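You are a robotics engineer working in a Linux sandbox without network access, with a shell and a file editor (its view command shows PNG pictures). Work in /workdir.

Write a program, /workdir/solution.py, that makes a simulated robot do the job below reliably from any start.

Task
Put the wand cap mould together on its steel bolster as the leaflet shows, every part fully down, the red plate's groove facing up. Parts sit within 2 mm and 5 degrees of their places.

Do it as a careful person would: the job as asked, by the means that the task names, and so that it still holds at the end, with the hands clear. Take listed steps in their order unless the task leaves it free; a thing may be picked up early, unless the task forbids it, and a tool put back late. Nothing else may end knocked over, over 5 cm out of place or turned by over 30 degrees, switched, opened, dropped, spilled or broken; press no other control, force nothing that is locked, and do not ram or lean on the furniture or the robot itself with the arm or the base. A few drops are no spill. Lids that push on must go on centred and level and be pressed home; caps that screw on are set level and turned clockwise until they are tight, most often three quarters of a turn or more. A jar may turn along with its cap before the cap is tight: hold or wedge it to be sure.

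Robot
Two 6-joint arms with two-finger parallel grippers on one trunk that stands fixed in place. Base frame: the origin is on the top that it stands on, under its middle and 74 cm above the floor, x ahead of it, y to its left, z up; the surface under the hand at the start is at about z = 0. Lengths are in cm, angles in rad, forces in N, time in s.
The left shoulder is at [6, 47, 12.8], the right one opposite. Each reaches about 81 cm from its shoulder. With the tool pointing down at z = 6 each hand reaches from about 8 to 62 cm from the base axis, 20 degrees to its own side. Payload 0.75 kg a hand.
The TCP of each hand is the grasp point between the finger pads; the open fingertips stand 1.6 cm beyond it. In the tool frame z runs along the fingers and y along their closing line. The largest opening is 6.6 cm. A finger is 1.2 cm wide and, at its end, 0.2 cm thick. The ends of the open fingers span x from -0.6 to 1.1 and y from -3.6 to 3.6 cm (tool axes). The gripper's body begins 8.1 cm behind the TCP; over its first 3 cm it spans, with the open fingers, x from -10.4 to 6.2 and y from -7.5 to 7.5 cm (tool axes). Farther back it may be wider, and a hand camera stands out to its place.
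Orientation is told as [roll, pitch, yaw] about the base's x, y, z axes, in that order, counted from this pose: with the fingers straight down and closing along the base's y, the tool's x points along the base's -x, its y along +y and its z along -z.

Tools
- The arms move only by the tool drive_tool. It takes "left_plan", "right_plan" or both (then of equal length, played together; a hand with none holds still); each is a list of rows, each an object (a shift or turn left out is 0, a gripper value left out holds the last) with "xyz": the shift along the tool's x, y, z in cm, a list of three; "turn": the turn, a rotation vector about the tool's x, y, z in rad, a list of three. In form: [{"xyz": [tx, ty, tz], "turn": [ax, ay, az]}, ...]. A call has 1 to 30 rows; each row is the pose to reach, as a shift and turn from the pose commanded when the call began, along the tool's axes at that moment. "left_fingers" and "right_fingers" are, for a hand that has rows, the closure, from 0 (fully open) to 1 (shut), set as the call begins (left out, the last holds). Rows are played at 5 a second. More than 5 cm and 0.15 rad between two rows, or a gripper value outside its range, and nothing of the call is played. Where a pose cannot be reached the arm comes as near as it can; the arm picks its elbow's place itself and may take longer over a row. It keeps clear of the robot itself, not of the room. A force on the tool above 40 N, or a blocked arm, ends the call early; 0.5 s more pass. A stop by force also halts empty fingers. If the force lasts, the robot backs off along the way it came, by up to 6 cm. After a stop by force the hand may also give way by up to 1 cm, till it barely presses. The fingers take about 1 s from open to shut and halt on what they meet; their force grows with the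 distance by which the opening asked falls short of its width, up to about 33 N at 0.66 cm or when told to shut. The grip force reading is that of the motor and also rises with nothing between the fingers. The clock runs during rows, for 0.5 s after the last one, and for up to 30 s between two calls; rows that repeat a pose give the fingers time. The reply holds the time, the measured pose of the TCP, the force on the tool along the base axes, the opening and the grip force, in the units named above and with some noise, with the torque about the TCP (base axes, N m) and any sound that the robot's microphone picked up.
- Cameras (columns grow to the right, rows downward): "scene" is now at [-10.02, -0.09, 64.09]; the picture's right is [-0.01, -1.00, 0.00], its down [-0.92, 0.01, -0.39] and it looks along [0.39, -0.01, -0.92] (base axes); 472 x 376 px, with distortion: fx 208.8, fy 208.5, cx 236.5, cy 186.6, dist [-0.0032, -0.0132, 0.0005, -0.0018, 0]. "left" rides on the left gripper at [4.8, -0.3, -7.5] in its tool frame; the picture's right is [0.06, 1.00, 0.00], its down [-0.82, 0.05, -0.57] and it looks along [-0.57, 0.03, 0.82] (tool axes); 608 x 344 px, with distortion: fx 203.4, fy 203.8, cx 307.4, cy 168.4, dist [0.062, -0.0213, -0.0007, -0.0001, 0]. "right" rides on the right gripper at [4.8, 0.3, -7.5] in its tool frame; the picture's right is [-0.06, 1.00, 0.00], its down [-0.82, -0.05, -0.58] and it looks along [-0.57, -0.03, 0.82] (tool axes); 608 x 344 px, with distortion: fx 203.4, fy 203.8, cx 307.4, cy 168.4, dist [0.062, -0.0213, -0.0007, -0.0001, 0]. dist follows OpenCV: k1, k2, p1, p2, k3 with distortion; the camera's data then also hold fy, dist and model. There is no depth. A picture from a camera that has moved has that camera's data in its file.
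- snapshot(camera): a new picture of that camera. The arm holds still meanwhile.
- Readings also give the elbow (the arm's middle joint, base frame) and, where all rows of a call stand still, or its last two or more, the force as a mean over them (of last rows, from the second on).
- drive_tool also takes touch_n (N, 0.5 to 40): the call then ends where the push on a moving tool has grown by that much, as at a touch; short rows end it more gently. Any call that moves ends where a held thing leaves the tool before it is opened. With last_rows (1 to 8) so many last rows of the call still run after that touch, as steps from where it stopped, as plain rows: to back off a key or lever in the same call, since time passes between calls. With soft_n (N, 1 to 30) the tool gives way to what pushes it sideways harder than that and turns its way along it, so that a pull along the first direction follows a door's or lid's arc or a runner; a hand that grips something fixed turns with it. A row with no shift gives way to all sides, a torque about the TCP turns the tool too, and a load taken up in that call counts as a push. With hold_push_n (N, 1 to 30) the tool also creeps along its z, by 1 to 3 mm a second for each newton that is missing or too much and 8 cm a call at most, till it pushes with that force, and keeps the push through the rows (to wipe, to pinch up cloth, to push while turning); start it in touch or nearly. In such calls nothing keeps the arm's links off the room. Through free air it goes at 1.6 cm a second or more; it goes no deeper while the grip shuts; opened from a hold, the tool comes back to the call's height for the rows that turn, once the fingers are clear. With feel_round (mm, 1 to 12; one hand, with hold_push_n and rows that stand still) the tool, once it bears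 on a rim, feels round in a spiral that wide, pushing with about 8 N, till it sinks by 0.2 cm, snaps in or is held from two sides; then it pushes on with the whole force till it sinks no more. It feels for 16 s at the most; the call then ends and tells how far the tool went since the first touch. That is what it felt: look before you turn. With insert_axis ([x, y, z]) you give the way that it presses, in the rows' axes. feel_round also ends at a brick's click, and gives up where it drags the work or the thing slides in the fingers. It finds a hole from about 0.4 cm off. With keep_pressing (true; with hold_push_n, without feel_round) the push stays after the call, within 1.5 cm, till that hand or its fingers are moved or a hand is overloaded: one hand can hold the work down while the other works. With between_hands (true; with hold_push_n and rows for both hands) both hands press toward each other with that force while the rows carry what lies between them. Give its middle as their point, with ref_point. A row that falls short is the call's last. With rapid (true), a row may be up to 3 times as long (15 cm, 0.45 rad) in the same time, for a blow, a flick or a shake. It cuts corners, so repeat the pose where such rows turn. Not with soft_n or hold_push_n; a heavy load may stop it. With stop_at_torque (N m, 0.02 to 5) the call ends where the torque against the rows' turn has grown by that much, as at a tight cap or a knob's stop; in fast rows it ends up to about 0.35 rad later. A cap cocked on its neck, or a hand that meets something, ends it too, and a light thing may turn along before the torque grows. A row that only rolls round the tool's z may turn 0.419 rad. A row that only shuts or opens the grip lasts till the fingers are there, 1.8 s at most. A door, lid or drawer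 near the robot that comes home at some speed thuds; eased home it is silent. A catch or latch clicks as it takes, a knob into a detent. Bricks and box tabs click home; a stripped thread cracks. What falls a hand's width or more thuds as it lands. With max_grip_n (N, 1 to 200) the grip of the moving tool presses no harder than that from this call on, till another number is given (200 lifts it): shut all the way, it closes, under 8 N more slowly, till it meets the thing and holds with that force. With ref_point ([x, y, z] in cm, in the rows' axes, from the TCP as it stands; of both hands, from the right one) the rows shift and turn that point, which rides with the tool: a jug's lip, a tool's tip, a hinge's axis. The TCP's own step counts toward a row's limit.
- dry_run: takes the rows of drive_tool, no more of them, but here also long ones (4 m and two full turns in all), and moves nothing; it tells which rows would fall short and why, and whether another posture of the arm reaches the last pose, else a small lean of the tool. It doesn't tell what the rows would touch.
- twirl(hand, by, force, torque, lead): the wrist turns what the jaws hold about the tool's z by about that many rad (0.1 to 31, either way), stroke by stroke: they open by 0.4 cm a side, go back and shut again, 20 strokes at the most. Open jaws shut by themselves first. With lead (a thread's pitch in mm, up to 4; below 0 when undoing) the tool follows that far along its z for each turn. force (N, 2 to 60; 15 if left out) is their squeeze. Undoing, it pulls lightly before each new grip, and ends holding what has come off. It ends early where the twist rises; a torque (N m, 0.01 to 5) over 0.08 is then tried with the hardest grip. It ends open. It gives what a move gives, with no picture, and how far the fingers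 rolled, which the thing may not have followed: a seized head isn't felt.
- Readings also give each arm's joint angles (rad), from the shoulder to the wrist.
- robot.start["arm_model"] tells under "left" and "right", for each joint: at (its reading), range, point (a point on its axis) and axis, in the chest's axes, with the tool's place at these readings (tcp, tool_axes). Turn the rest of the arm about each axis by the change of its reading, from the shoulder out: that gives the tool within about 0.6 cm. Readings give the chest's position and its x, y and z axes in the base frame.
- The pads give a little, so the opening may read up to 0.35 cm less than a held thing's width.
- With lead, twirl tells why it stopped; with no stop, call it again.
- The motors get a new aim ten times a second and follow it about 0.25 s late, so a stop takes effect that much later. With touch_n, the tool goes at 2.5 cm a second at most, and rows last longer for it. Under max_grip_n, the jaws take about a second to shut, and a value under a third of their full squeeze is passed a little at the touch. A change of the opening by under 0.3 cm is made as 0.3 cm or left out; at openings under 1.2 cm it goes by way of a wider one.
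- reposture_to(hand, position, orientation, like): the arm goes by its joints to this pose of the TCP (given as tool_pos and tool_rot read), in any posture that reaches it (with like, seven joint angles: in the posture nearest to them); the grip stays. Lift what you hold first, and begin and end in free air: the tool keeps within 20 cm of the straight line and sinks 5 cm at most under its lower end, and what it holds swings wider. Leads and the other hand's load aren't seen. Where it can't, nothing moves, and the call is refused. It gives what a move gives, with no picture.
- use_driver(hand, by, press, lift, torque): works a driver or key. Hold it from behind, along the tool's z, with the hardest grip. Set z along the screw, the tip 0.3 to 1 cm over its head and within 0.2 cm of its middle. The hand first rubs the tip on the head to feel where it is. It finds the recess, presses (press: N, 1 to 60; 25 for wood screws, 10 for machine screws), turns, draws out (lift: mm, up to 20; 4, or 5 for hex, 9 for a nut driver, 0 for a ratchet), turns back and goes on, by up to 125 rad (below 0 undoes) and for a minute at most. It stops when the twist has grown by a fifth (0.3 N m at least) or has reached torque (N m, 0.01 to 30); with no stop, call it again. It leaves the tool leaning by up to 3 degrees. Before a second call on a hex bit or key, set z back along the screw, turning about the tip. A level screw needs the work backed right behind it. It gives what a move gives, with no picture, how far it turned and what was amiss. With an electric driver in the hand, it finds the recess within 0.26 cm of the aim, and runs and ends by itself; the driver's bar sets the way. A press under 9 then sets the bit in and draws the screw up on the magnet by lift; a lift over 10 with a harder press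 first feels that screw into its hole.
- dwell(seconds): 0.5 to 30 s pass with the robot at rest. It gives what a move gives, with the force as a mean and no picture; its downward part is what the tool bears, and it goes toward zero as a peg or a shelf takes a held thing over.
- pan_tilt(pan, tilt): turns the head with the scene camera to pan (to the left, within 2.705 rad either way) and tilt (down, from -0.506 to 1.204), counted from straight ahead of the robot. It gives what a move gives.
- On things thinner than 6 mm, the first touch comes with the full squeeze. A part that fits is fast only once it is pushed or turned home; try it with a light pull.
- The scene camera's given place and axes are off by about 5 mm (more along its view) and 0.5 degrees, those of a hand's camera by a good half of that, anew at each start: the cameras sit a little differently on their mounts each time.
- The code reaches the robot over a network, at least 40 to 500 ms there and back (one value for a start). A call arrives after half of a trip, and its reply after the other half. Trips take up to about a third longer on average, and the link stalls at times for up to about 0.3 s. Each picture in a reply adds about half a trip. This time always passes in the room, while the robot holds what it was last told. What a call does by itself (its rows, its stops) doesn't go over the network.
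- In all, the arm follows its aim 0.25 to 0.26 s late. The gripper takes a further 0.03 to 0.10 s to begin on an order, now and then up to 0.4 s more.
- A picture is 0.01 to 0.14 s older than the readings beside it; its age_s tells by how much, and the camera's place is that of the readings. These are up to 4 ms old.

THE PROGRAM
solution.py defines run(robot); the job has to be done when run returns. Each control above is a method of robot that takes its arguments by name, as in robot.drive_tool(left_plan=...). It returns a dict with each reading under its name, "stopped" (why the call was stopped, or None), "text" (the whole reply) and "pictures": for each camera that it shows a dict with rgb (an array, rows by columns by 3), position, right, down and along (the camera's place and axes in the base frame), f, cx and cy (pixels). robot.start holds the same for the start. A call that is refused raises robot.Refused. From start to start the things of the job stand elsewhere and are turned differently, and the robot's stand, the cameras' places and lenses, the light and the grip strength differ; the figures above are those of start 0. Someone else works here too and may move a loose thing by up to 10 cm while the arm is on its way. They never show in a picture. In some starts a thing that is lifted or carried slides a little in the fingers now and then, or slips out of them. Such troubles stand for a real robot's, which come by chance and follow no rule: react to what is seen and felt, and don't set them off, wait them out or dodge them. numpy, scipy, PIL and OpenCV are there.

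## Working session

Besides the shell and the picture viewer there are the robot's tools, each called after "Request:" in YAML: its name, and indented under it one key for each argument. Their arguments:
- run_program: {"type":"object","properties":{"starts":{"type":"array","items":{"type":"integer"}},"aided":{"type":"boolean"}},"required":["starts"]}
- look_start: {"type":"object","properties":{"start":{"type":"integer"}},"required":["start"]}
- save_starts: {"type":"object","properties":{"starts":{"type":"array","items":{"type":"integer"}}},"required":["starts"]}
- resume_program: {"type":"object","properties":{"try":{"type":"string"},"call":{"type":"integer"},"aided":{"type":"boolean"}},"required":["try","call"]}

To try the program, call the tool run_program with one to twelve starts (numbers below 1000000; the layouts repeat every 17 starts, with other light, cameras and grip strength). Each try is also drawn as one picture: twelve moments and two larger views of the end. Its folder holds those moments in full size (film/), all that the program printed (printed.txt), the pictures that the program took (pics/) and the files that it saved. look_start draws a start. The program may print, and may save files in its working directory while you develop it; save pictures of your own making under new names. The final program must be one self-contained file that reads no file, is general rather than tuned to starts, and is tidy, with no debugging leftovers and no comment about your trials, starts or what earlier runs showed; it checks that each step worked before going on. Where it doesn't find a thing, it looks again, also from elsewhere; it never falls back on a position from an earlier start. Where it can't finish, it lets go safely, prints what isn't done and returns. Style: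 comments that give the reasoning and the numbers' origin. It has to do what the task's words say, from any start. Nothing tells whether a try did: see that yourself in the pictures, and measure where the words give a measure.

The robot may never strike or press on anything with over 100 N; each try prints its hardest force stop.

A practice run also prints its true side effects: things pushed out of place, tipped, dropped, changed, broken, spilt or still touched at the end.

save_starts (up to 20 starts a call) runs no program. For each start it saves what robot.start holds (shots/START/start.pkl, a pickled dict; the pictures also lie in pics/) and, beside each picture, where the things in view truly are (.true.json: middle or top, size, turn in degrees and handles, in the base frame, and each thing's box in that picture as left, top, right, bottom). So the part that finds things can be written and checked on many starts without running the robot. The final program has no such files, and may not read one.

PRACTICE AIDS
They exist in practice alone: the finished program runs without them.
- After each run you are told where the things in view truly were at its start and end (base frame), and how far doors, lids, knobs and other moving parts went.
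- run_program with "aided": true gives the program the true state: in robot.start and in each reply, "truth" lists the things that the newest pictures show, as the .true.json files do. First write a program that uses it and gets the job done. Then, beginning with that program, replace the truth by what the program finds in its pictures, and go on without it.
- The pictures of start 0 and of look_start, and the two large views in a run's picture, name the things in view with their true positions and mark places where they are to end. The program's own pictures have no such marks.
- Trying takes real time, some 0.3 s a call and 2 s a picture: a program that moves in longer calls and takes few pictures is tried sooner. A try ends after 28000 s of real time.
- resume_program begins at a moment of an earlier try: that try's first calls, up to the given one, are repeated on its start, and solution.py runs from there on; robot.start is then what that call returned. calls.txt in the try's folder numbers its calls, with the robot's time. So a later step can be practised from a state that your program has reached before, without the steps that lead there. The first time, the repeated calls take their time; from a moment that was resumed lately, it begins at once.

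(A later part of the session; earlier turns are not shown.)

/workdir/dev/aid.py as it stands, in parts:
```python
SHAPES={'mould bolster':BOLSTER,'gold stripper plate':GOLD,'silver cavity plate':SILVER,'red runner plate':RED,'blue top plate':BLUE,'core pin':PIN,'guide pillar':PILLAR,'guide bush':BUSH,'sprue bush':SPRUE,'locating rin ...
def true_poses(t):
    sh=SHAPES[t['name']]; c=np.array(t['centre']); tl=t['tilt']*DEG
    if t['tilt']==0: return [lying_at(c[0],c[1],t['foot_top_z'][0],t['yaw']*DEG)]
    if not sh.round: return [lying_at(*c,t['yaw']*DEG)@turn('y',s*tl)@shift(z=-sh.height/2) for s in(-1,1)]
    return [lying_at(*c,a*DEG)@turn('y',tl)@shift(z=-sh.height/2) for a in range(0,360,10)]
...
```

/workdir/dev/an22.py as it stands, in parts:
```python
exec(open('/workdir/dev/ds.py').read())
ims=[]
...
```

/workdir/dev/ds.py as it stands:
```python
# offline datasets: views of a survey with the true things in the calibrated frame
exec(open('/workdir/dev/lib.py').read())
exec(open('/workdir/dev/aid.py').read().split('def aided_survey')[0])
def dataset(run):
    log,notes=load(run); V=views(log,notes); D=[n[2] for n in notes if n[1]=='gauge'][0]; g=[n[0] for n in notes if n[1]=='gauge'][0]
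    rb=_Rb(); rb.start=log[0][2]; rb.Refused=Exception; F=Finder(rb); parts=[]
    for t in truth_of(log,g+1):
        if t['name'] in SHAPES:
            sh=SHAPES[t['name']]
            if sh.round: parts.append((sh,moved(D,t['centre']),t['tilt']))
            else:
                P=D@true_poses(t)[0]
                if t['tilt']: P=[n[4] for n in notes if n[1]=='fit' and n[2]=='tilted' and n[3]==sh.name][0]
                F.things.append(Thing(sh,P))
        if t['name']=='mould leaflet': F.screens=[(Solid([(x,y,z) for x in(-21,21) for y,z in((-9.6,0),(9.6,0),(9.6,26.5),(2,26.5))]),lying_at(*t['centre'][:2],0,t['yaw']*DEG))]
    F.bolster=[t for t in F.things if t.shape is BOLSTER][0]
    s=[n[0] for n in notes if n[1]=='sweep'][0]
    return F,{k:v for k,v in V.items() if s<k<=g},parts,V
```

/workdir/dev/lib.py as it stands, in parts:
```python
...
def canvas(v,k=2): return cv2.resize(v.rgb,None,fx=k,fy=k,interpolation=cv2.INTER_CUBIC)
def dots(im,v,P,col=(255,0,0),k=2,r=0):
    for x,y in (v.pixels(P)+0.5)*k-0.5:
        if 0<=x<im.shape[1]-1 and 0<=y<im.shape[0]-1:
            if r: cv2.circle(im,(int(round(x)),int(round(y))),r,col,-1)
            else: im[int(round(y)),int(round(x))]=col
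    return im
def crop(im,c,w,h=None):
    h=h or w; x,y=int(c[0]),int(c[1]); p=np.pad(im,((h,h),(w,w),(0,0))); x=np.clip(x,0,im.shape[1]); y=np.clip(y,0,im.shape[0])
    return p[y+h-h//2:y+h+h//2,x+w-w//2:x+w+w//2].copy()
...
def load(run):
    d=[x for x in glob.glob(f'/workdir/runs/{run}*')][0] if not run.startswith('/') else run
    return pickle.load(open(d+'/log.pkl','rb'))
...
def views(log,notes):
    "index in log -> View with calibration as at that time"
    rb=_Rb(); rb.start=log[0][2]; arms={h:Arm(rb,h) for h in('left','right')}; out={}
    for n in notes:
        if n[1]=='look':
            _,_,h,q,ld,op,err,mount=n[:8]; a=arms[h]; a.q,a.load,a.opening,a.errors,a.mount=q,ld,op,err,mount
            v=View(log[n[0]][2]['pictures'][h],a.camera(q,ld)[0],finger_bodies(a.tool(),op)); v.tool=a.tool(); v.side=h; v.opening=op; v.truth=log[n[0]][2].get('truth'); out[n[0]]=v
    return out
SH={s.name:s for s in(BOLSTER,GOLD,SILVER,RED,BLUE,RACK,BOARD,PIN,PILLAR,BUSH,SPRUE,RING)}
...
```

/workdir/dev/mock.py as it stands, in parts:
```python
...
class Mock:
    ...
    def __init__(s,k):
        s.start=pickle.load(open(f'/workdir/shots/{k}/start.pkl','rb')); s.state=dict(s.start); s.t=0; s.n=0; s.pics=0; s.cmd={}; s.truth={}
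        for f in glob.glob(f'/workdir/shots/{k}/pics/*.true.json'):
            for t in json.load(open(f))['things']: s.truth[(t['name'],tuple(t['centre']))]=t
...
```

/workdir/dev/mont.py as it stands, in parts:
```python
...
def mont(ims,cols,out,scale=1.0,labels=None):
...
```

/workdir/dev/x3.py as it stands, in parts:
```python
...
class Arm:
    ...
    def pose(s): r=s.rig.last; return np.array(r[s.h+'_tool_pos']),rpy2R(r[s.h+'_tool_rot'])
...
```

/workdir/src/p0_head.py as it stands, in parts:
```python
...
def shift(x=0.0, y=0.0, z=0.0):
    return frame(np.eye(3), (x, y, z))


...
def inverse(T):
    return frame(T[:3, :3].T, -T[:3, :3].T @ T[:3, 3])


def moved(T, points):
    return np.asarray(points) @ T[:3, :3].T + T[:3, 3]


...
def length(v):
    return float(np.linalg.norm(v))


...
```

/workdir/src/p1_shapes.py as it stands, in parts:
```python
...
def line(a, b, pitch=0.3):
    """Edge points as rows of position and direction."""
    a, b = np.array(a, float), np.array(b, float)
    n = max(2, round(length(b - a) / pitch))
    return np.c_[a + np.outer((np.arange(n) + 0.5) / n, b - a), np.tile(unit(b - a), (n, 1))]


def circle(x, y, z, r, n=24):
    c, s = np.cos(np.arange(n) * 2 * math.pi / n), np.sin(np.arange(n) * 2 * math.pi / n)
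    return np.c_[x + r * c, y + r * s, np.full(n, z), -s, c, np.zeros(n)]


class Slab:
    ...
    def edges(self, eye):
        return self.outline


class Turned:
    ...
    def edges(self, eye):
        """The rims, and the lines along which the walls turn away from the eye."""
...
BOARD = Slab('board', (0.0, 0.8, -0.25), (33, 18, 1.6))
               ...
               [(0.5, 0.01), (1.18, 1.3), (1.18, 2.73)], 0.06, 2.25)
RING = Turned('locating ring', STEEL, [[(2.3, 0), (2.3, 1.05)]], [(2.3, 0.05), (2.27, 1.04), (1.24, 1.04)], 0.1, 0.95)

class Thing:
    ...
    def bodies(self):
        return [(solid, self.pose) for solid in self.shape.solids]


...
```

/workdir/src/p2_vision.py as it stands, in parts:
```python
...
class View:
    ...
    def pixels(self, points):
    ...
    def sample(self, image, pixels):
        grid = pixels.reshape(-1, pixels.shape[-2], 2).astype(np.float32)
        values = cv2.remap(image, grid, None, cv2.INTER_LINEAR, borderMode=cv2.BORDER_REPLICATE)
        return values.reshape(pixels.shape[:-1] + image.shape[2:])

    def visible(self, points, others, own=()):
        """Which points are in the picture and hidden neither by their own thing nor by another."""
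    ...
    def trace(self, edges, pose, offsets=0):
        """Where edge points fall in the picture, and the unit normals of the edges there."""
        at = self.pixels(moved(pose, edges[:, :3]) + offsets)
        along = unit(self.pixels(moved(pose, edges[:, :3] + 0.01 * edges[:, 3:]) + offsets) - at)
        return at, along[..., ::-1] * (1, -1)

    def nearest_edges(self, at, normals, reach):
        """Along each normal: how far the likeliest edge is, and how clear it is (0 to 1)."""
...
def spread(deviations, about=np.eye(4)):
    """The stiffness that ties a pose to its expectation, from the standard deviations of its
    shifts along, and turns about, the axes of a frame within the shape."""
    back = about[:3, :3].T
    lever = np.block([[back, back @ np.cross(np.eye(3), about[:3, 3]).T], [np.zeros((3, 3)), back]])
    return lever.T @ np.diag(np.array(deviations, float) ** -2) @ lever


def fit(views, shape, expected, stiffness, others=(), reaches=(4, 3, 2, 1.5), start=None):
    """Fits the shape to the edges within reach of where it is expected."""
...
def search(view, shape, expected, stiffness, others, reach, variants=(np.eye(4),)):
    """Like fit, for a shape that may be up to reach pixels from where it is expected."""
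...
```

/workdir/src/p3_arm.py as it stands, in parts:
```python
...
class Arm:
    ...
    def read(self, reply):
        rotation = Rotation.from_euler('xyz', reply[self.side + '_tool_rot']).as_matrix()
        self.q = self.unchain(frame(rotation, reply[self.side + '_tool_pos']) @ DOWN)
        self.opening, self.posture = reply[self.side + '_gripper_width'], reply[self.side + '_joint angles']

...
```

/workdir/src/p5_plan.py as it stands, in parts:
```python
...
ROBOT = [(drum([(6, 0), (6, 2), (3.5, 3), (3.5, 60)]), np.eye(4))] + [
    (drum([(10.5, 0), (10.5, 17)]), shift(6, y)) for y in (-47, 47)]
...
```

View /workdir/view/a.png

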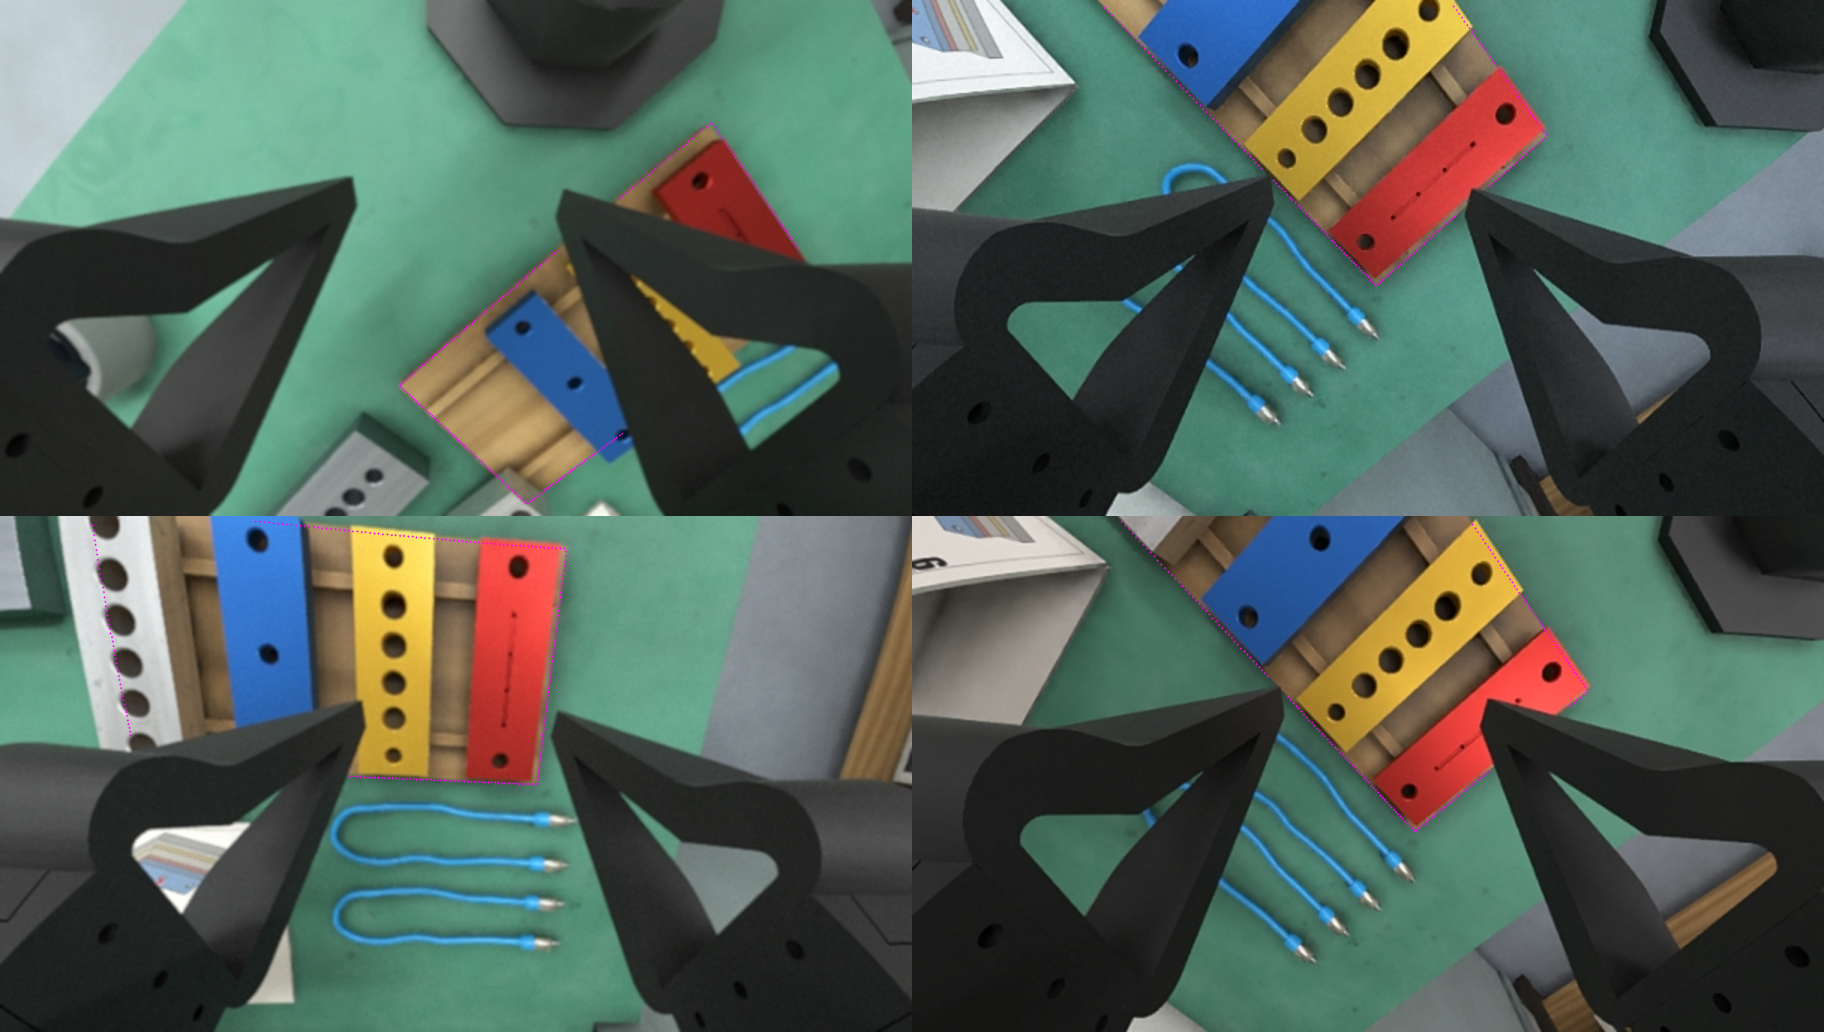

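```bash
cd /workdir && cat > dev/an23.py <<'E'
exec(open('/workdir/dev/ds.py').read())
import json,collections
Z=collections.defaultdict(list)
for k in range(17):
    s={}
    for f in glob.glob(f'/workdir/shots/{k}/pics/*.true.json'):
        for t in json.load(open(f))['things']: s[(t['name'],tuple(t['centre']))]=t
    rack=[true_poses(t)[0] for t in s.values() if t['name']=='core rack'][0]
    for t in s.values():
        if t['name'] in SHAPES and SHAPES[t['name']].mass:
            p=moved(inverse(rack),t['centre']); on=abs(p[0])<15 and abs(p[1])<7
            Z[(t['name'],t['centre'][2],t['tilt'])+((tuple(p[:2].round(1)),) if on else ())].append(k)
for k in sorted(Z,key=str): print(str(k).replace('np.float64',''),Z[k])
F,V,parts,_=dataset('016_start26'); b=[t for t in F.things if t.shape is BOARD][0]
vs=sorted(V.values(),key=lambda v:-len(v.edges(BOARD,b.pose,F.bodies(b)))*(length((v.pose-b.pose)[:3,3])<40))[:3]; ims=[]
for v in vs:
    g=np.stack(np.meshgrid(np.arange(-18,18,.05),np.arange(10,-10,-.05),[1.6]),-1)[:,:,0]; im=v.sample(v.rgb,v.pixels(moved(b.pose,g))).copy()
    for y in range(-10,10): cv2.line(im,(0,int((10-y)*20)),(25,int((10-y)*20)),(255,0,0)); cv2.putText(im,str(y),(26,int((10-y)*20)+4),0,0.4,(255,0,255))
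    ims.append(im)
mont(ims,2,'a')
E
OMP_NUM_THREADS=1 python dev/an23.py
```

```text
Traceback (most recent call last):
  File "/workdir/dev/an23.py", line 8, in <module>
    rack=[true_poses(t)[0] for t in s.values() if t['name']=='core rack'][0]
         ~~~~~~~~~~~~~~~~~~~~~~~~~~~~~~~~~~~~~~~~~~~~~~~~~~~~~~~~~~~~~~~~^^^
IndexError: list index out of range
```

View /workdir/view/a.png

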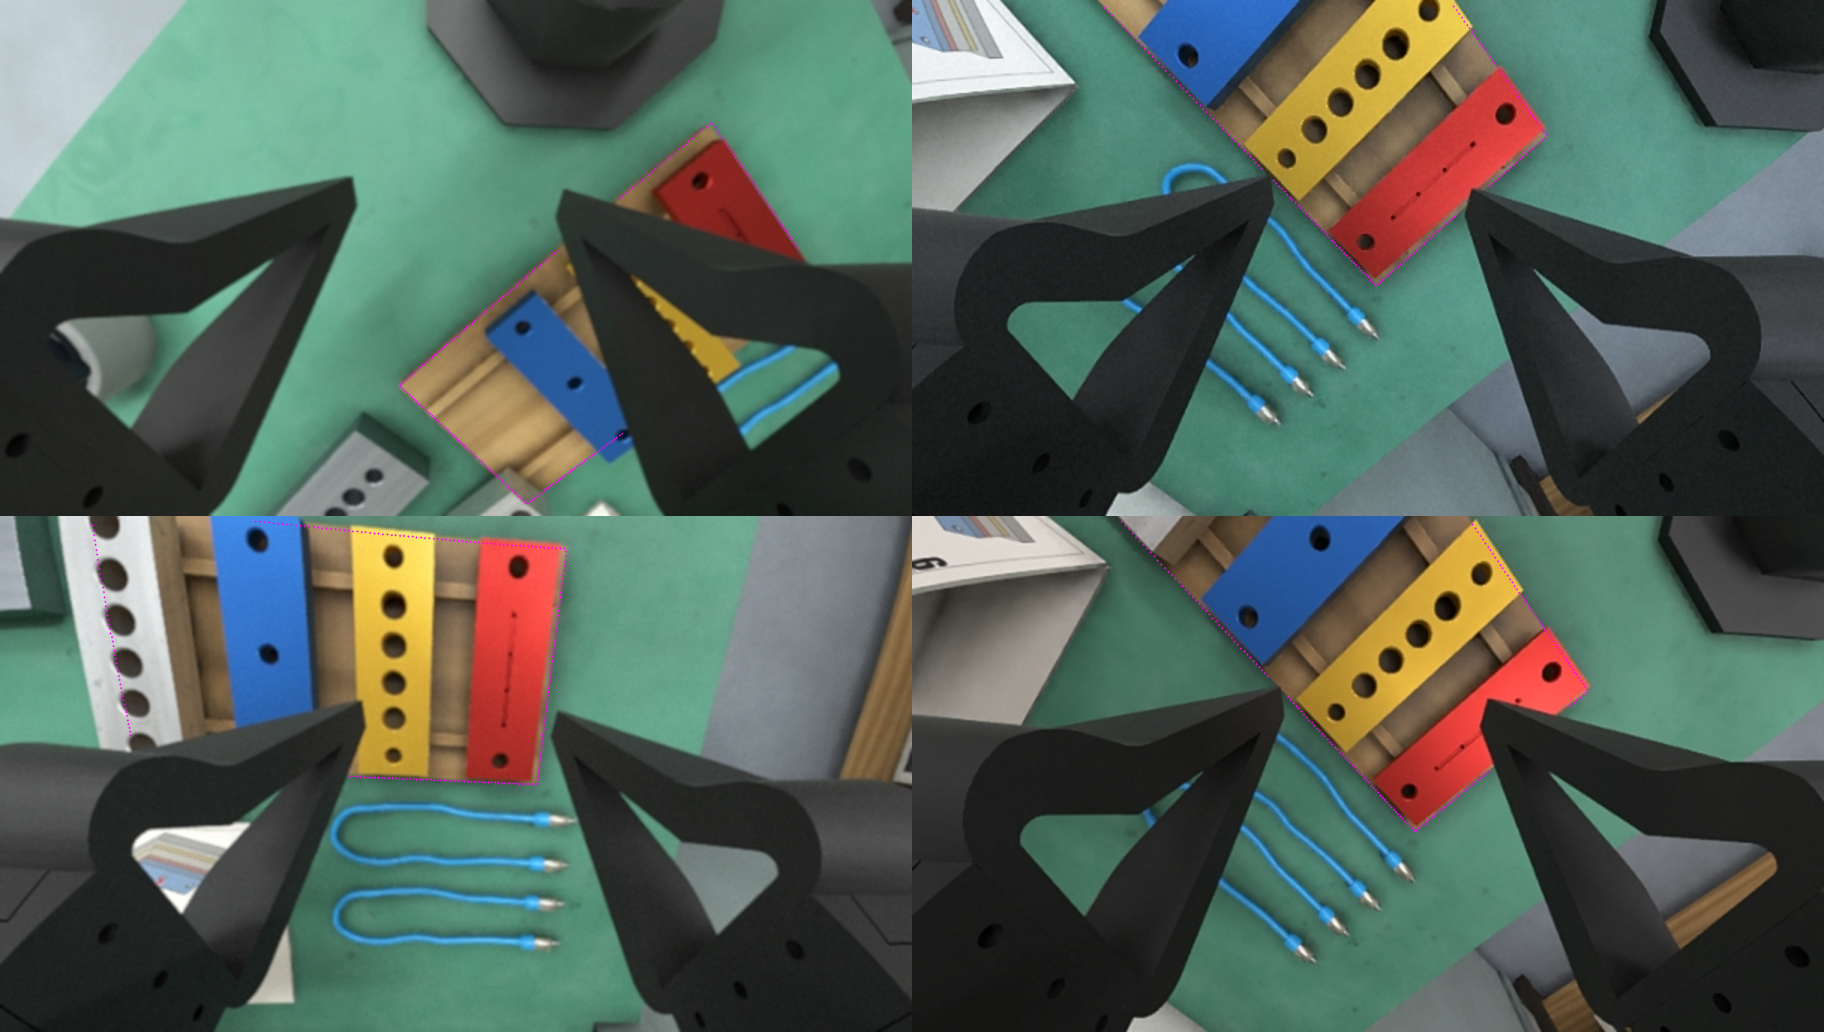

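```bash
cd /workdir && sed -i "s/if t\['name'\]=='core rack'\]\[0\]/if t['name']=='core rack']; rack=rack[0] if rack else shift(500)/" dev/an23.py && OMP_NUM_THREADS=1 python dev/an23.py | cut -c1-110
```

```text
('blue top plate', 2.3, 0) [0, 1, 2, 3, 4, 5, 6, 7, 8, 9, 10, 11, 12, 13, 14, 15, 16]
('core pin', 0.9, 95) [11, 12, 16]
('core pin', 2.3, 0) [0, 0, 0, 0, 1, 1, 1, 1, 2, 2, 2, 2, 3, 3, 3, 3, 4, 4, 4, 4, 5, 5, 5, 5, 6, 6, 6, 6, 7, 7
('core pin', 2.9, 0, ((-0.4), (-3.6))) [7]
('gold stripper plate', 2.1, 0) [0, 1, 2, 3, 4, 5, 6, 7, 8, 9, 10, 11, 12, 13, 14, 15, 16]
('guide bush', 1.1, 0) [0, 1, 2, 3, 4, 5, 6, 7, 8, 9, 10, 11, 12, 13, 14, 15, 16]
('guide bush', 1.7, 0) [0, 1, 4, 6, 8, 9, 11, 12, 13, 14, 15]
('guide bush', 1.7, 0, ((-0.4), (3.0))) [2, 3, 5, 10, 16]
('guide bush', 1.7, 0, ((-0.5), (3.0))) [7]
('guide pillar', 4.1, 0) [0, 0, 1, 1, 4, 4, 6, 6, 8, 8, 9, 9, 11, 11, 12, 12, 13, 13, 14, 14, 15, 15]
('guide pillar', 4.1, 0, ((-10.8), (3.0))) [2, 3, 5, 10, 16]
('guide pillar', 4.1, 0, ((-10.9), (3.0))) [7]
('guide pillar', 4.1, 0, ((-5.6), (3.0))) [2, 3, 5, 10, 16]
('guide pillar', 4.1, 0, ((-5.7), (3.0))) [7]
('locating ring', 0.6, 0) [0, 1, 2, 3, 4, 12, 16]
('locating ring', 0.9, 10) [7]
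('locating ring', 1.0, 11) [14]
('locating ring', 1.0, 12) [6]
('locating ring', 1.3, 19) [5]
('locating ring', 1.5, 25) [9]
('locating ring', 1.7, 33) [8]
('locating ring', 1.7, 34) [11]
('locating ring', 2.0, 0) [13, 15]
('locating ring', 2.0, 0, ((-6.4), (-4.1))) [10]
('red runner plate', 2.1, 0) [0, 1, 2, 3, 4, 5, 6, 7, 8, 9, 10, 11, 12, 13, 14, 15, 16]
('silver cavity plate', 1.1, 0) [0, 4, 16]
('silver cavity plate', 2.0, 6) [9, 12]
('silver cavity plate', 2.0, 7) [15]
('silver cavity plate', 2.7, 0) [1, 2, 3, 5, 6, 7, 8, 10, 11, 13, 14]
('sprue bush', 1.4, 0) [0, 1, 2, 3, 4, 5, 6, 7, 8, 9, 10, 11, 12, 13, 14, 15, 16]
```

View /workdir/view/a.png

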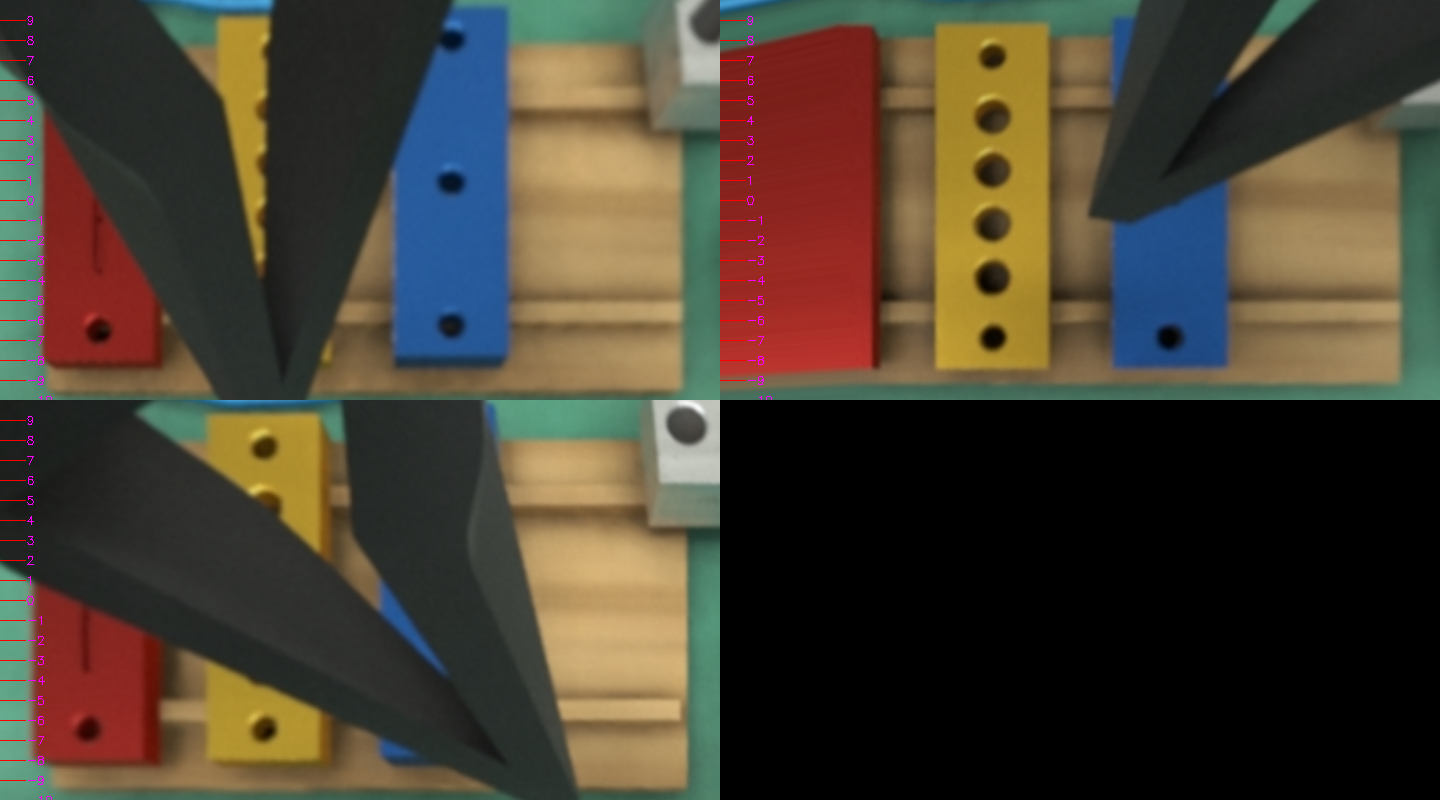

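```bash
cd /workdir && cat > dev/an24.py <<'E'
exec(open('/workdir/dev/ds.py').read())
ims=[]
for run in('015_start1','015_start10'):
    log,notes=load(run); V=views(log,notes)
    for n in notes:
        if n[1]=='shut' and n[2]=='locating ring': print(n)
        if n[1]=='fit' and n[3]=='locating ring':
            v=V[max(k for k in V if k<=n[0])]; k=4; im=canvas(v,k); dots(im,v,moved(n[4],v.edges(RING,n[4],[])[:,:3]),(255,0,0),k,1)
            print(run,n[0],n[2],n[4][:3,3],'%.2f'%n[5]); ims.append(crop(im,v.pixels(n[4][:3,3])*k,600,520))
mont(ims,4,'a',0.78)
E
OMP_NUM_THREADS=1 python dev/an24.py
```

```text
015_start1 635 pre [ 41.714 -15.907   0.188] 0.50
015_start1 645 pre [ 41.684 -15.884   0.244] 0.71
(646, 'shut', 'locating ring', 4.72)
015_start1 648 grip [ 41.694 -15.897   3.927] 0.82
015_start1 653 grip [29.208  3.192 11.492] 0.77
015_start1 684 seat [29.324  2.994  8.925] 0.32
015_start10 691 pre [ 29.4   -18.854   1.623] 0.56
015_start10 699 pre [ 29.393 -18.834   1.589] 0.53
(700, 'shut', 'locating ring', 4.71)
015_start10 702 grip [ 29.452 -18.891   5.316] 0.74
015_start10 707 grip [32.805  3.472 11.602] 0.66
015_start10 726 seat [32.923  3.563  8.107] 0.68
```

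View /workdir/view/a.png

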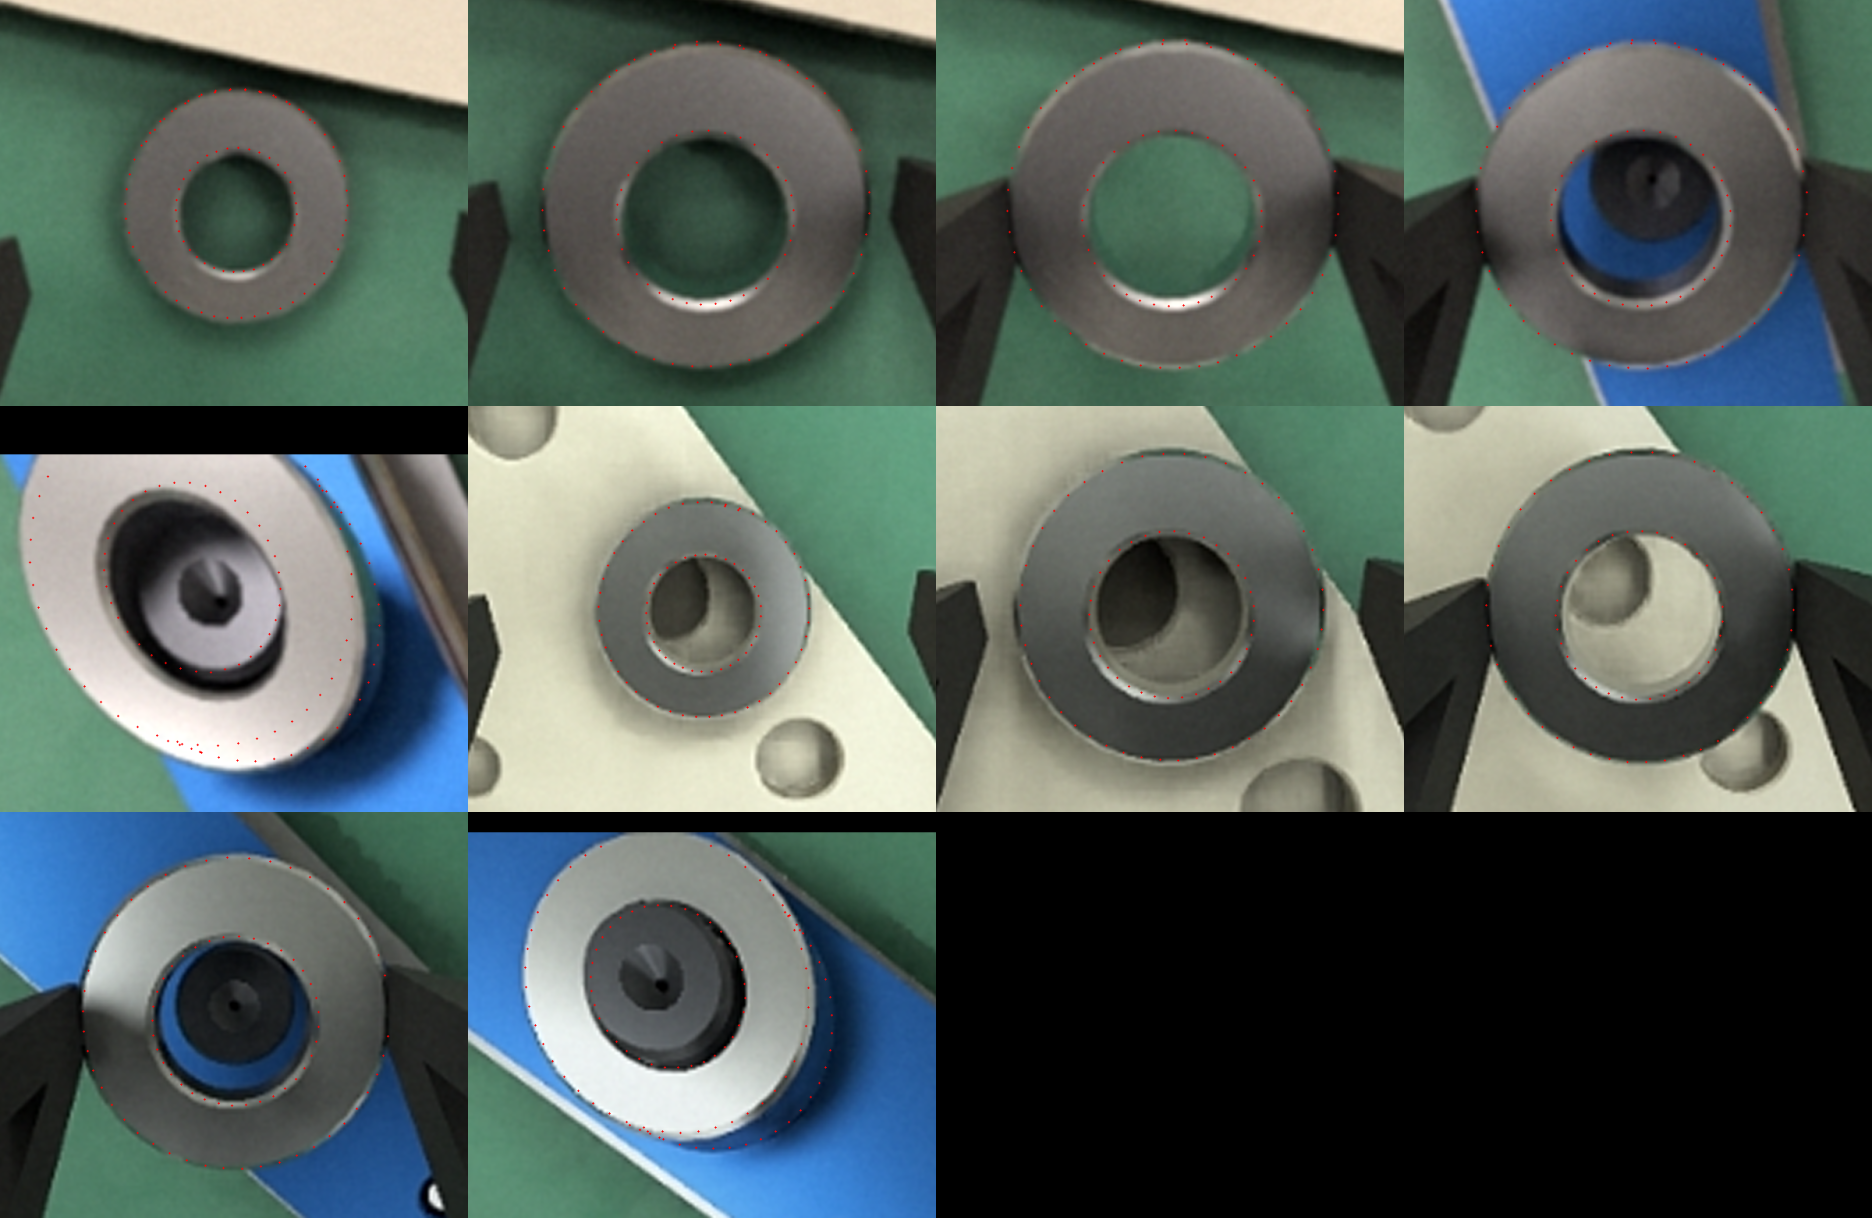

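```bash
cd /workdir && python - <<'E'
p='/workdir/src/p1_shapes.py'; s=open(p).read()
s=s.replace("[[(2.3, 0), (2.3, 1.05)]], [(2.3, 0.05), (2.27, 1.04), (1.24, 1.04)], 0.1, 0.95)","[[(2.4, 0), (2.4, 1.2)]], [(2.4, 0.05), (2.39, 1.18), (1.25, 1.18)], 0.1, 1.0)")
open(p,'w').write(s)
E
cat > dev/an25.py <<'E'
exec(open('/workdir/dev/ds.py').read())
for run in('015_start1','015_start10'):
    log,notes=load(run); V=views(log,notes)
    for n in notes:
        if n[1]=='fit' and n[2] in('pre',) and SH[n[3]].round:
            v=V[max(k for k in V if k<=n[0])]; sh=SH[n[3]]
            f=fit([v],sh,n[4],spread([.5,.5,1,.006,.006,.05]),[])
            print(run,n[0],n[3],'z %.2f sup %.2f  free z %.2f sup %.2f'%(n[4][2,3],n[5],f.pose[2,3],f.support))
E
OMP_NUM_THREADS=1 python dev/an25.py | sort -k3,4 -s
```

```text
015_start1 171 core pin z -0.06 sup 0.68  free z -0.23 sup 0.68
015_start1 180 core pin z -0.11 sup 0.69  free z -0.16 sup 0.69
015_start1 210 core pin z -0.06 sup 0.79  free z -0.14 sup 0.78
015_start1 218 core pin z -0.10 sup 0.80  free z -0.13 sup 0.81
015_start1 247 core pin z -0.08 sup 0.71  free z -0.26 sup 0.66
015_start1 254 core pin z -0.05 sup 0.74  free z -0.06 sup 0.75
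015_start1 285 core pin z -0.00 sup 0.66  free z -0.06 sup 0.67
015_start1 293 core pin z -0.04 sup 0.76  free z -0.08 sup 0.77
015_start10 214 core pin z -0.03 sup 0.68  free z -0.09 sup 0.66
015_start10 221 core pin z -0.06 sup 0.74  free z -0.12 sup 0.78
015_start10 253 core pin z -0.06 sup 0.86  free z -0.14 sup 0.88
015_start10 262 core pin z -0.14 sup 0.83  free z -0.19 sup 0.88
015_start10 290 core pin z -0.04 sup 0.83  free z -0.11 sup 0.84
015_start10 301 core pin z -0.07 sup 0.83  free z -0.10 sup 0.83
015_start10 344 core pin z -0.06 sup 0.86  free z -0.15 sup 0.85
015_start10 351 core pin z 0.01 sup 0.80  free z 0.02 sup 0.81
015_start1 423 guide bush z 0.71 sup 0.56  free z 1.74 sup 0.72
015_start1 432 guide bush z 0.81 sup 0.85  free z 1.14 sup 0.68
015_start1 466 guide bush z -0.12 sup 0.63  free z -0.54 sup 0.55
015_start1 474 guide bush z -0.05 sup 0.69  free z -0.10 sup 0.64
015_start10 477 guide bush z 0.03 sup 0.67  free z -1.76 sup 0.62
015_start10 488 guide bush z 0.01 sup 0.76  free z -0.26 sup 0.92
015_start10 520 guide bush z 0.49 sup 0.62  free z 0.62 sup 0.73
015_start10 533 guide bush z 0.37 sup 0.59  free z 0.65 sup 0.74
015_start1 89 guide pillar z 0.52 sup 0.86  free z 0.36 sup 0.84
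015_start1 97 guide pillar z 0.54 sup 0.94  free z 0.55 sup 0.94
015_start1 128 guide pillar z 0.57 sup 0.58  free z 0.69 sup 0.58
015_start1 138 guide pillar z 0.50 sup 0.79  free z 0.48 sup 0.73
015_start10 88 guide pillar z 0.64 sup 0.66  free z 0.92 sup 0.68
015_start10 96 guide pillar z 0.76 sup 0.70  free z 0.82 sup 0.75
015_start10 174 guide pillar z 0.61 sup 0.77  free z 0.70 sup 0.69
015_start10 183 guide pillar z 0.64 sup 0.79  free z 0.65 sup 0.74
015_start1 635 locating ring z 0.19 sup 0.50  free z -0.37 sup 0.79
015_start1 645 locating ring z 0.24 sup 0.71  free z -0.31 sup 0.70
015_start10 691 locating ring z 1.62 sup 0.56  free z 0.92 sup 0.73
015_start10 699 locating ring z 1.59 sup 0.53  free z 0.93 sup 0.70
015_start1 597 sprue bush z -0.19 sup 1.00  free z -0.03 sup 1.00
015_start1 607 sprue bush z -0.20 sup 0.96  free z 0.01 sup 0.96
015_start10 655 sprue bush z -0.09 sup 1.00  free z 0.15 sup 1.00
015_start10 662 sprue bush z -0.09 sup 0.87  free z 0.13 sup 0.87
```

```bash
cd /workdir && cat > dev/an26.py <<'E'
exec(open('/workdir/dev/ds.py').read())
data=[]
for run,z in(('015_start1',0),('015_start10',1.4)):
    log,notes=load(run); V=views(log,notes)
    for n in notes:
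        if n[1]=='fit' and n[3]=='locating ring' and (n[2]=='pre' or n[2]=='seat' and z): data.append((V[max(k for k in V if k<=n[0])],shift(*n[4][:2,3],z if n[2]=='pre' else 8)))
for run in('016_start29','016_start30'):
    F,V,parts,_=dataset(run); c=[c for s,c,t in parts if s is RING][0]
    for v in V.values():
        P=shift(c[0],c[1],round(c[2]-0.6,1))
        if len(v.edges(RING,P,F.screens+ROBOT))>95 and length(c-v.pose[:3,3])<33: data.append((v,P))
print(len(data))
for v,P in data:
    f=search(v,RING,P,spread([.5,.5,.001,.001,.001,.05]),[],5); out=[]
    eye=moved(inverse(f.pose),v.pose[:3,3])
    for r,z in((2.4,1.18),(1.25,1.18),(2.4,0.05)):
        e=circle(0,0,z,r,48); e=e[v.visible(moved(f.pose,e[:,:3]),[],[(RING.solids[0],f.pose)])]
        if len(e)<5: out.append('   -'); continue
        at,nn=v.trace(e,f.pose); d,cl=v.nearest_edges(at,nn,3)
        dr=((v.pixels(moved(f.pose,e[:,:3]*(1+.01/r,1+.01/r,1)))-at)*nn).sum(1)/.01; dz=((v.pixels(moved(f.pose,e[:,:3]+(0,0,.01)))-at)*nn).sum(1)/.01
        out.append('dr %.3f (dz/dr %.2f) n%d'%(np.median((d/dr)[cl>.5]),np.median(dz/dr),(cl>.5).sum()))
    print('dist %.0f slant %.0f'%(length(eye),math.degrees(math.atan2(length(eye[:2]),eye[2]))),out)
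E
OMP_NUM_THREADS=1 python dev/an26.py
```

```text
10
dist 15 slant 9 ['dr -0.069 (dz/dr 0.18) n48', 'dr -0.084 (dz/dr 0.09) n48', 'dr -0.015 (dz/dr 0.03) n14']
dist 10 slant 14 ['dr -0.024 (dz/dr 0.27) n48', 'dr -0.010 (dz/dr 0.14) n47', 'dr 0.002 (dz/dr 0.01) n12']
dist 15 slant 5 ['dr -0.084 (dz/dr 0.17) n48', 'dr -0.011 (dz/dr 0.09) n48', '   -']
dist 11 slant 6 ['dr -0.053 (dz/dr 0.25) n45', 'dr 0.003 (dz/dr 0.13) n48', '   -']
dist 15 slant 34 ['dr -0.056 (dz/dr 0.03) n41', 'dr 0.043 (dz/dr 0.11) n48', 'dr -0.056 (dz/dr -0.28) n23']
dist 25 slant 6 ['dr -0.042 (dz/dr 0.10) n48', 'dr -0.052 (dz/dr 0.05) n48', 'dr -0.023 (dz/dr 0.01) n17']
dist 27 slant 19 ['dr -0.048 (dz/dr 0.10) n48', 'dr -0.043 (dz/dr 0.05) n48', 'dr -0.104 (dz/dr -0.14) n24']
dist 30 slant 33 ['dr -0.004 (dz/dr 0.10) n48', 'dr -0.090 (dz/dr 0.05) n48', 'dr -0.121 (dz/dr -0.35) n25']
dist 28 slant 28 ['dr -0.005 (dz/dr -0.03) n39', 'dr 0.002 (dz/dr 0.05) n44', 'dr -0.056 (dz/dr -0.29) n22']
dist 28 slant 27 ['dr 0.007 (dz/dr 0.10) n42', 'dr -0.015 (dz/dr 0.05) n48', 'dr -0.067 (dz/dr -0.24) n22']
```

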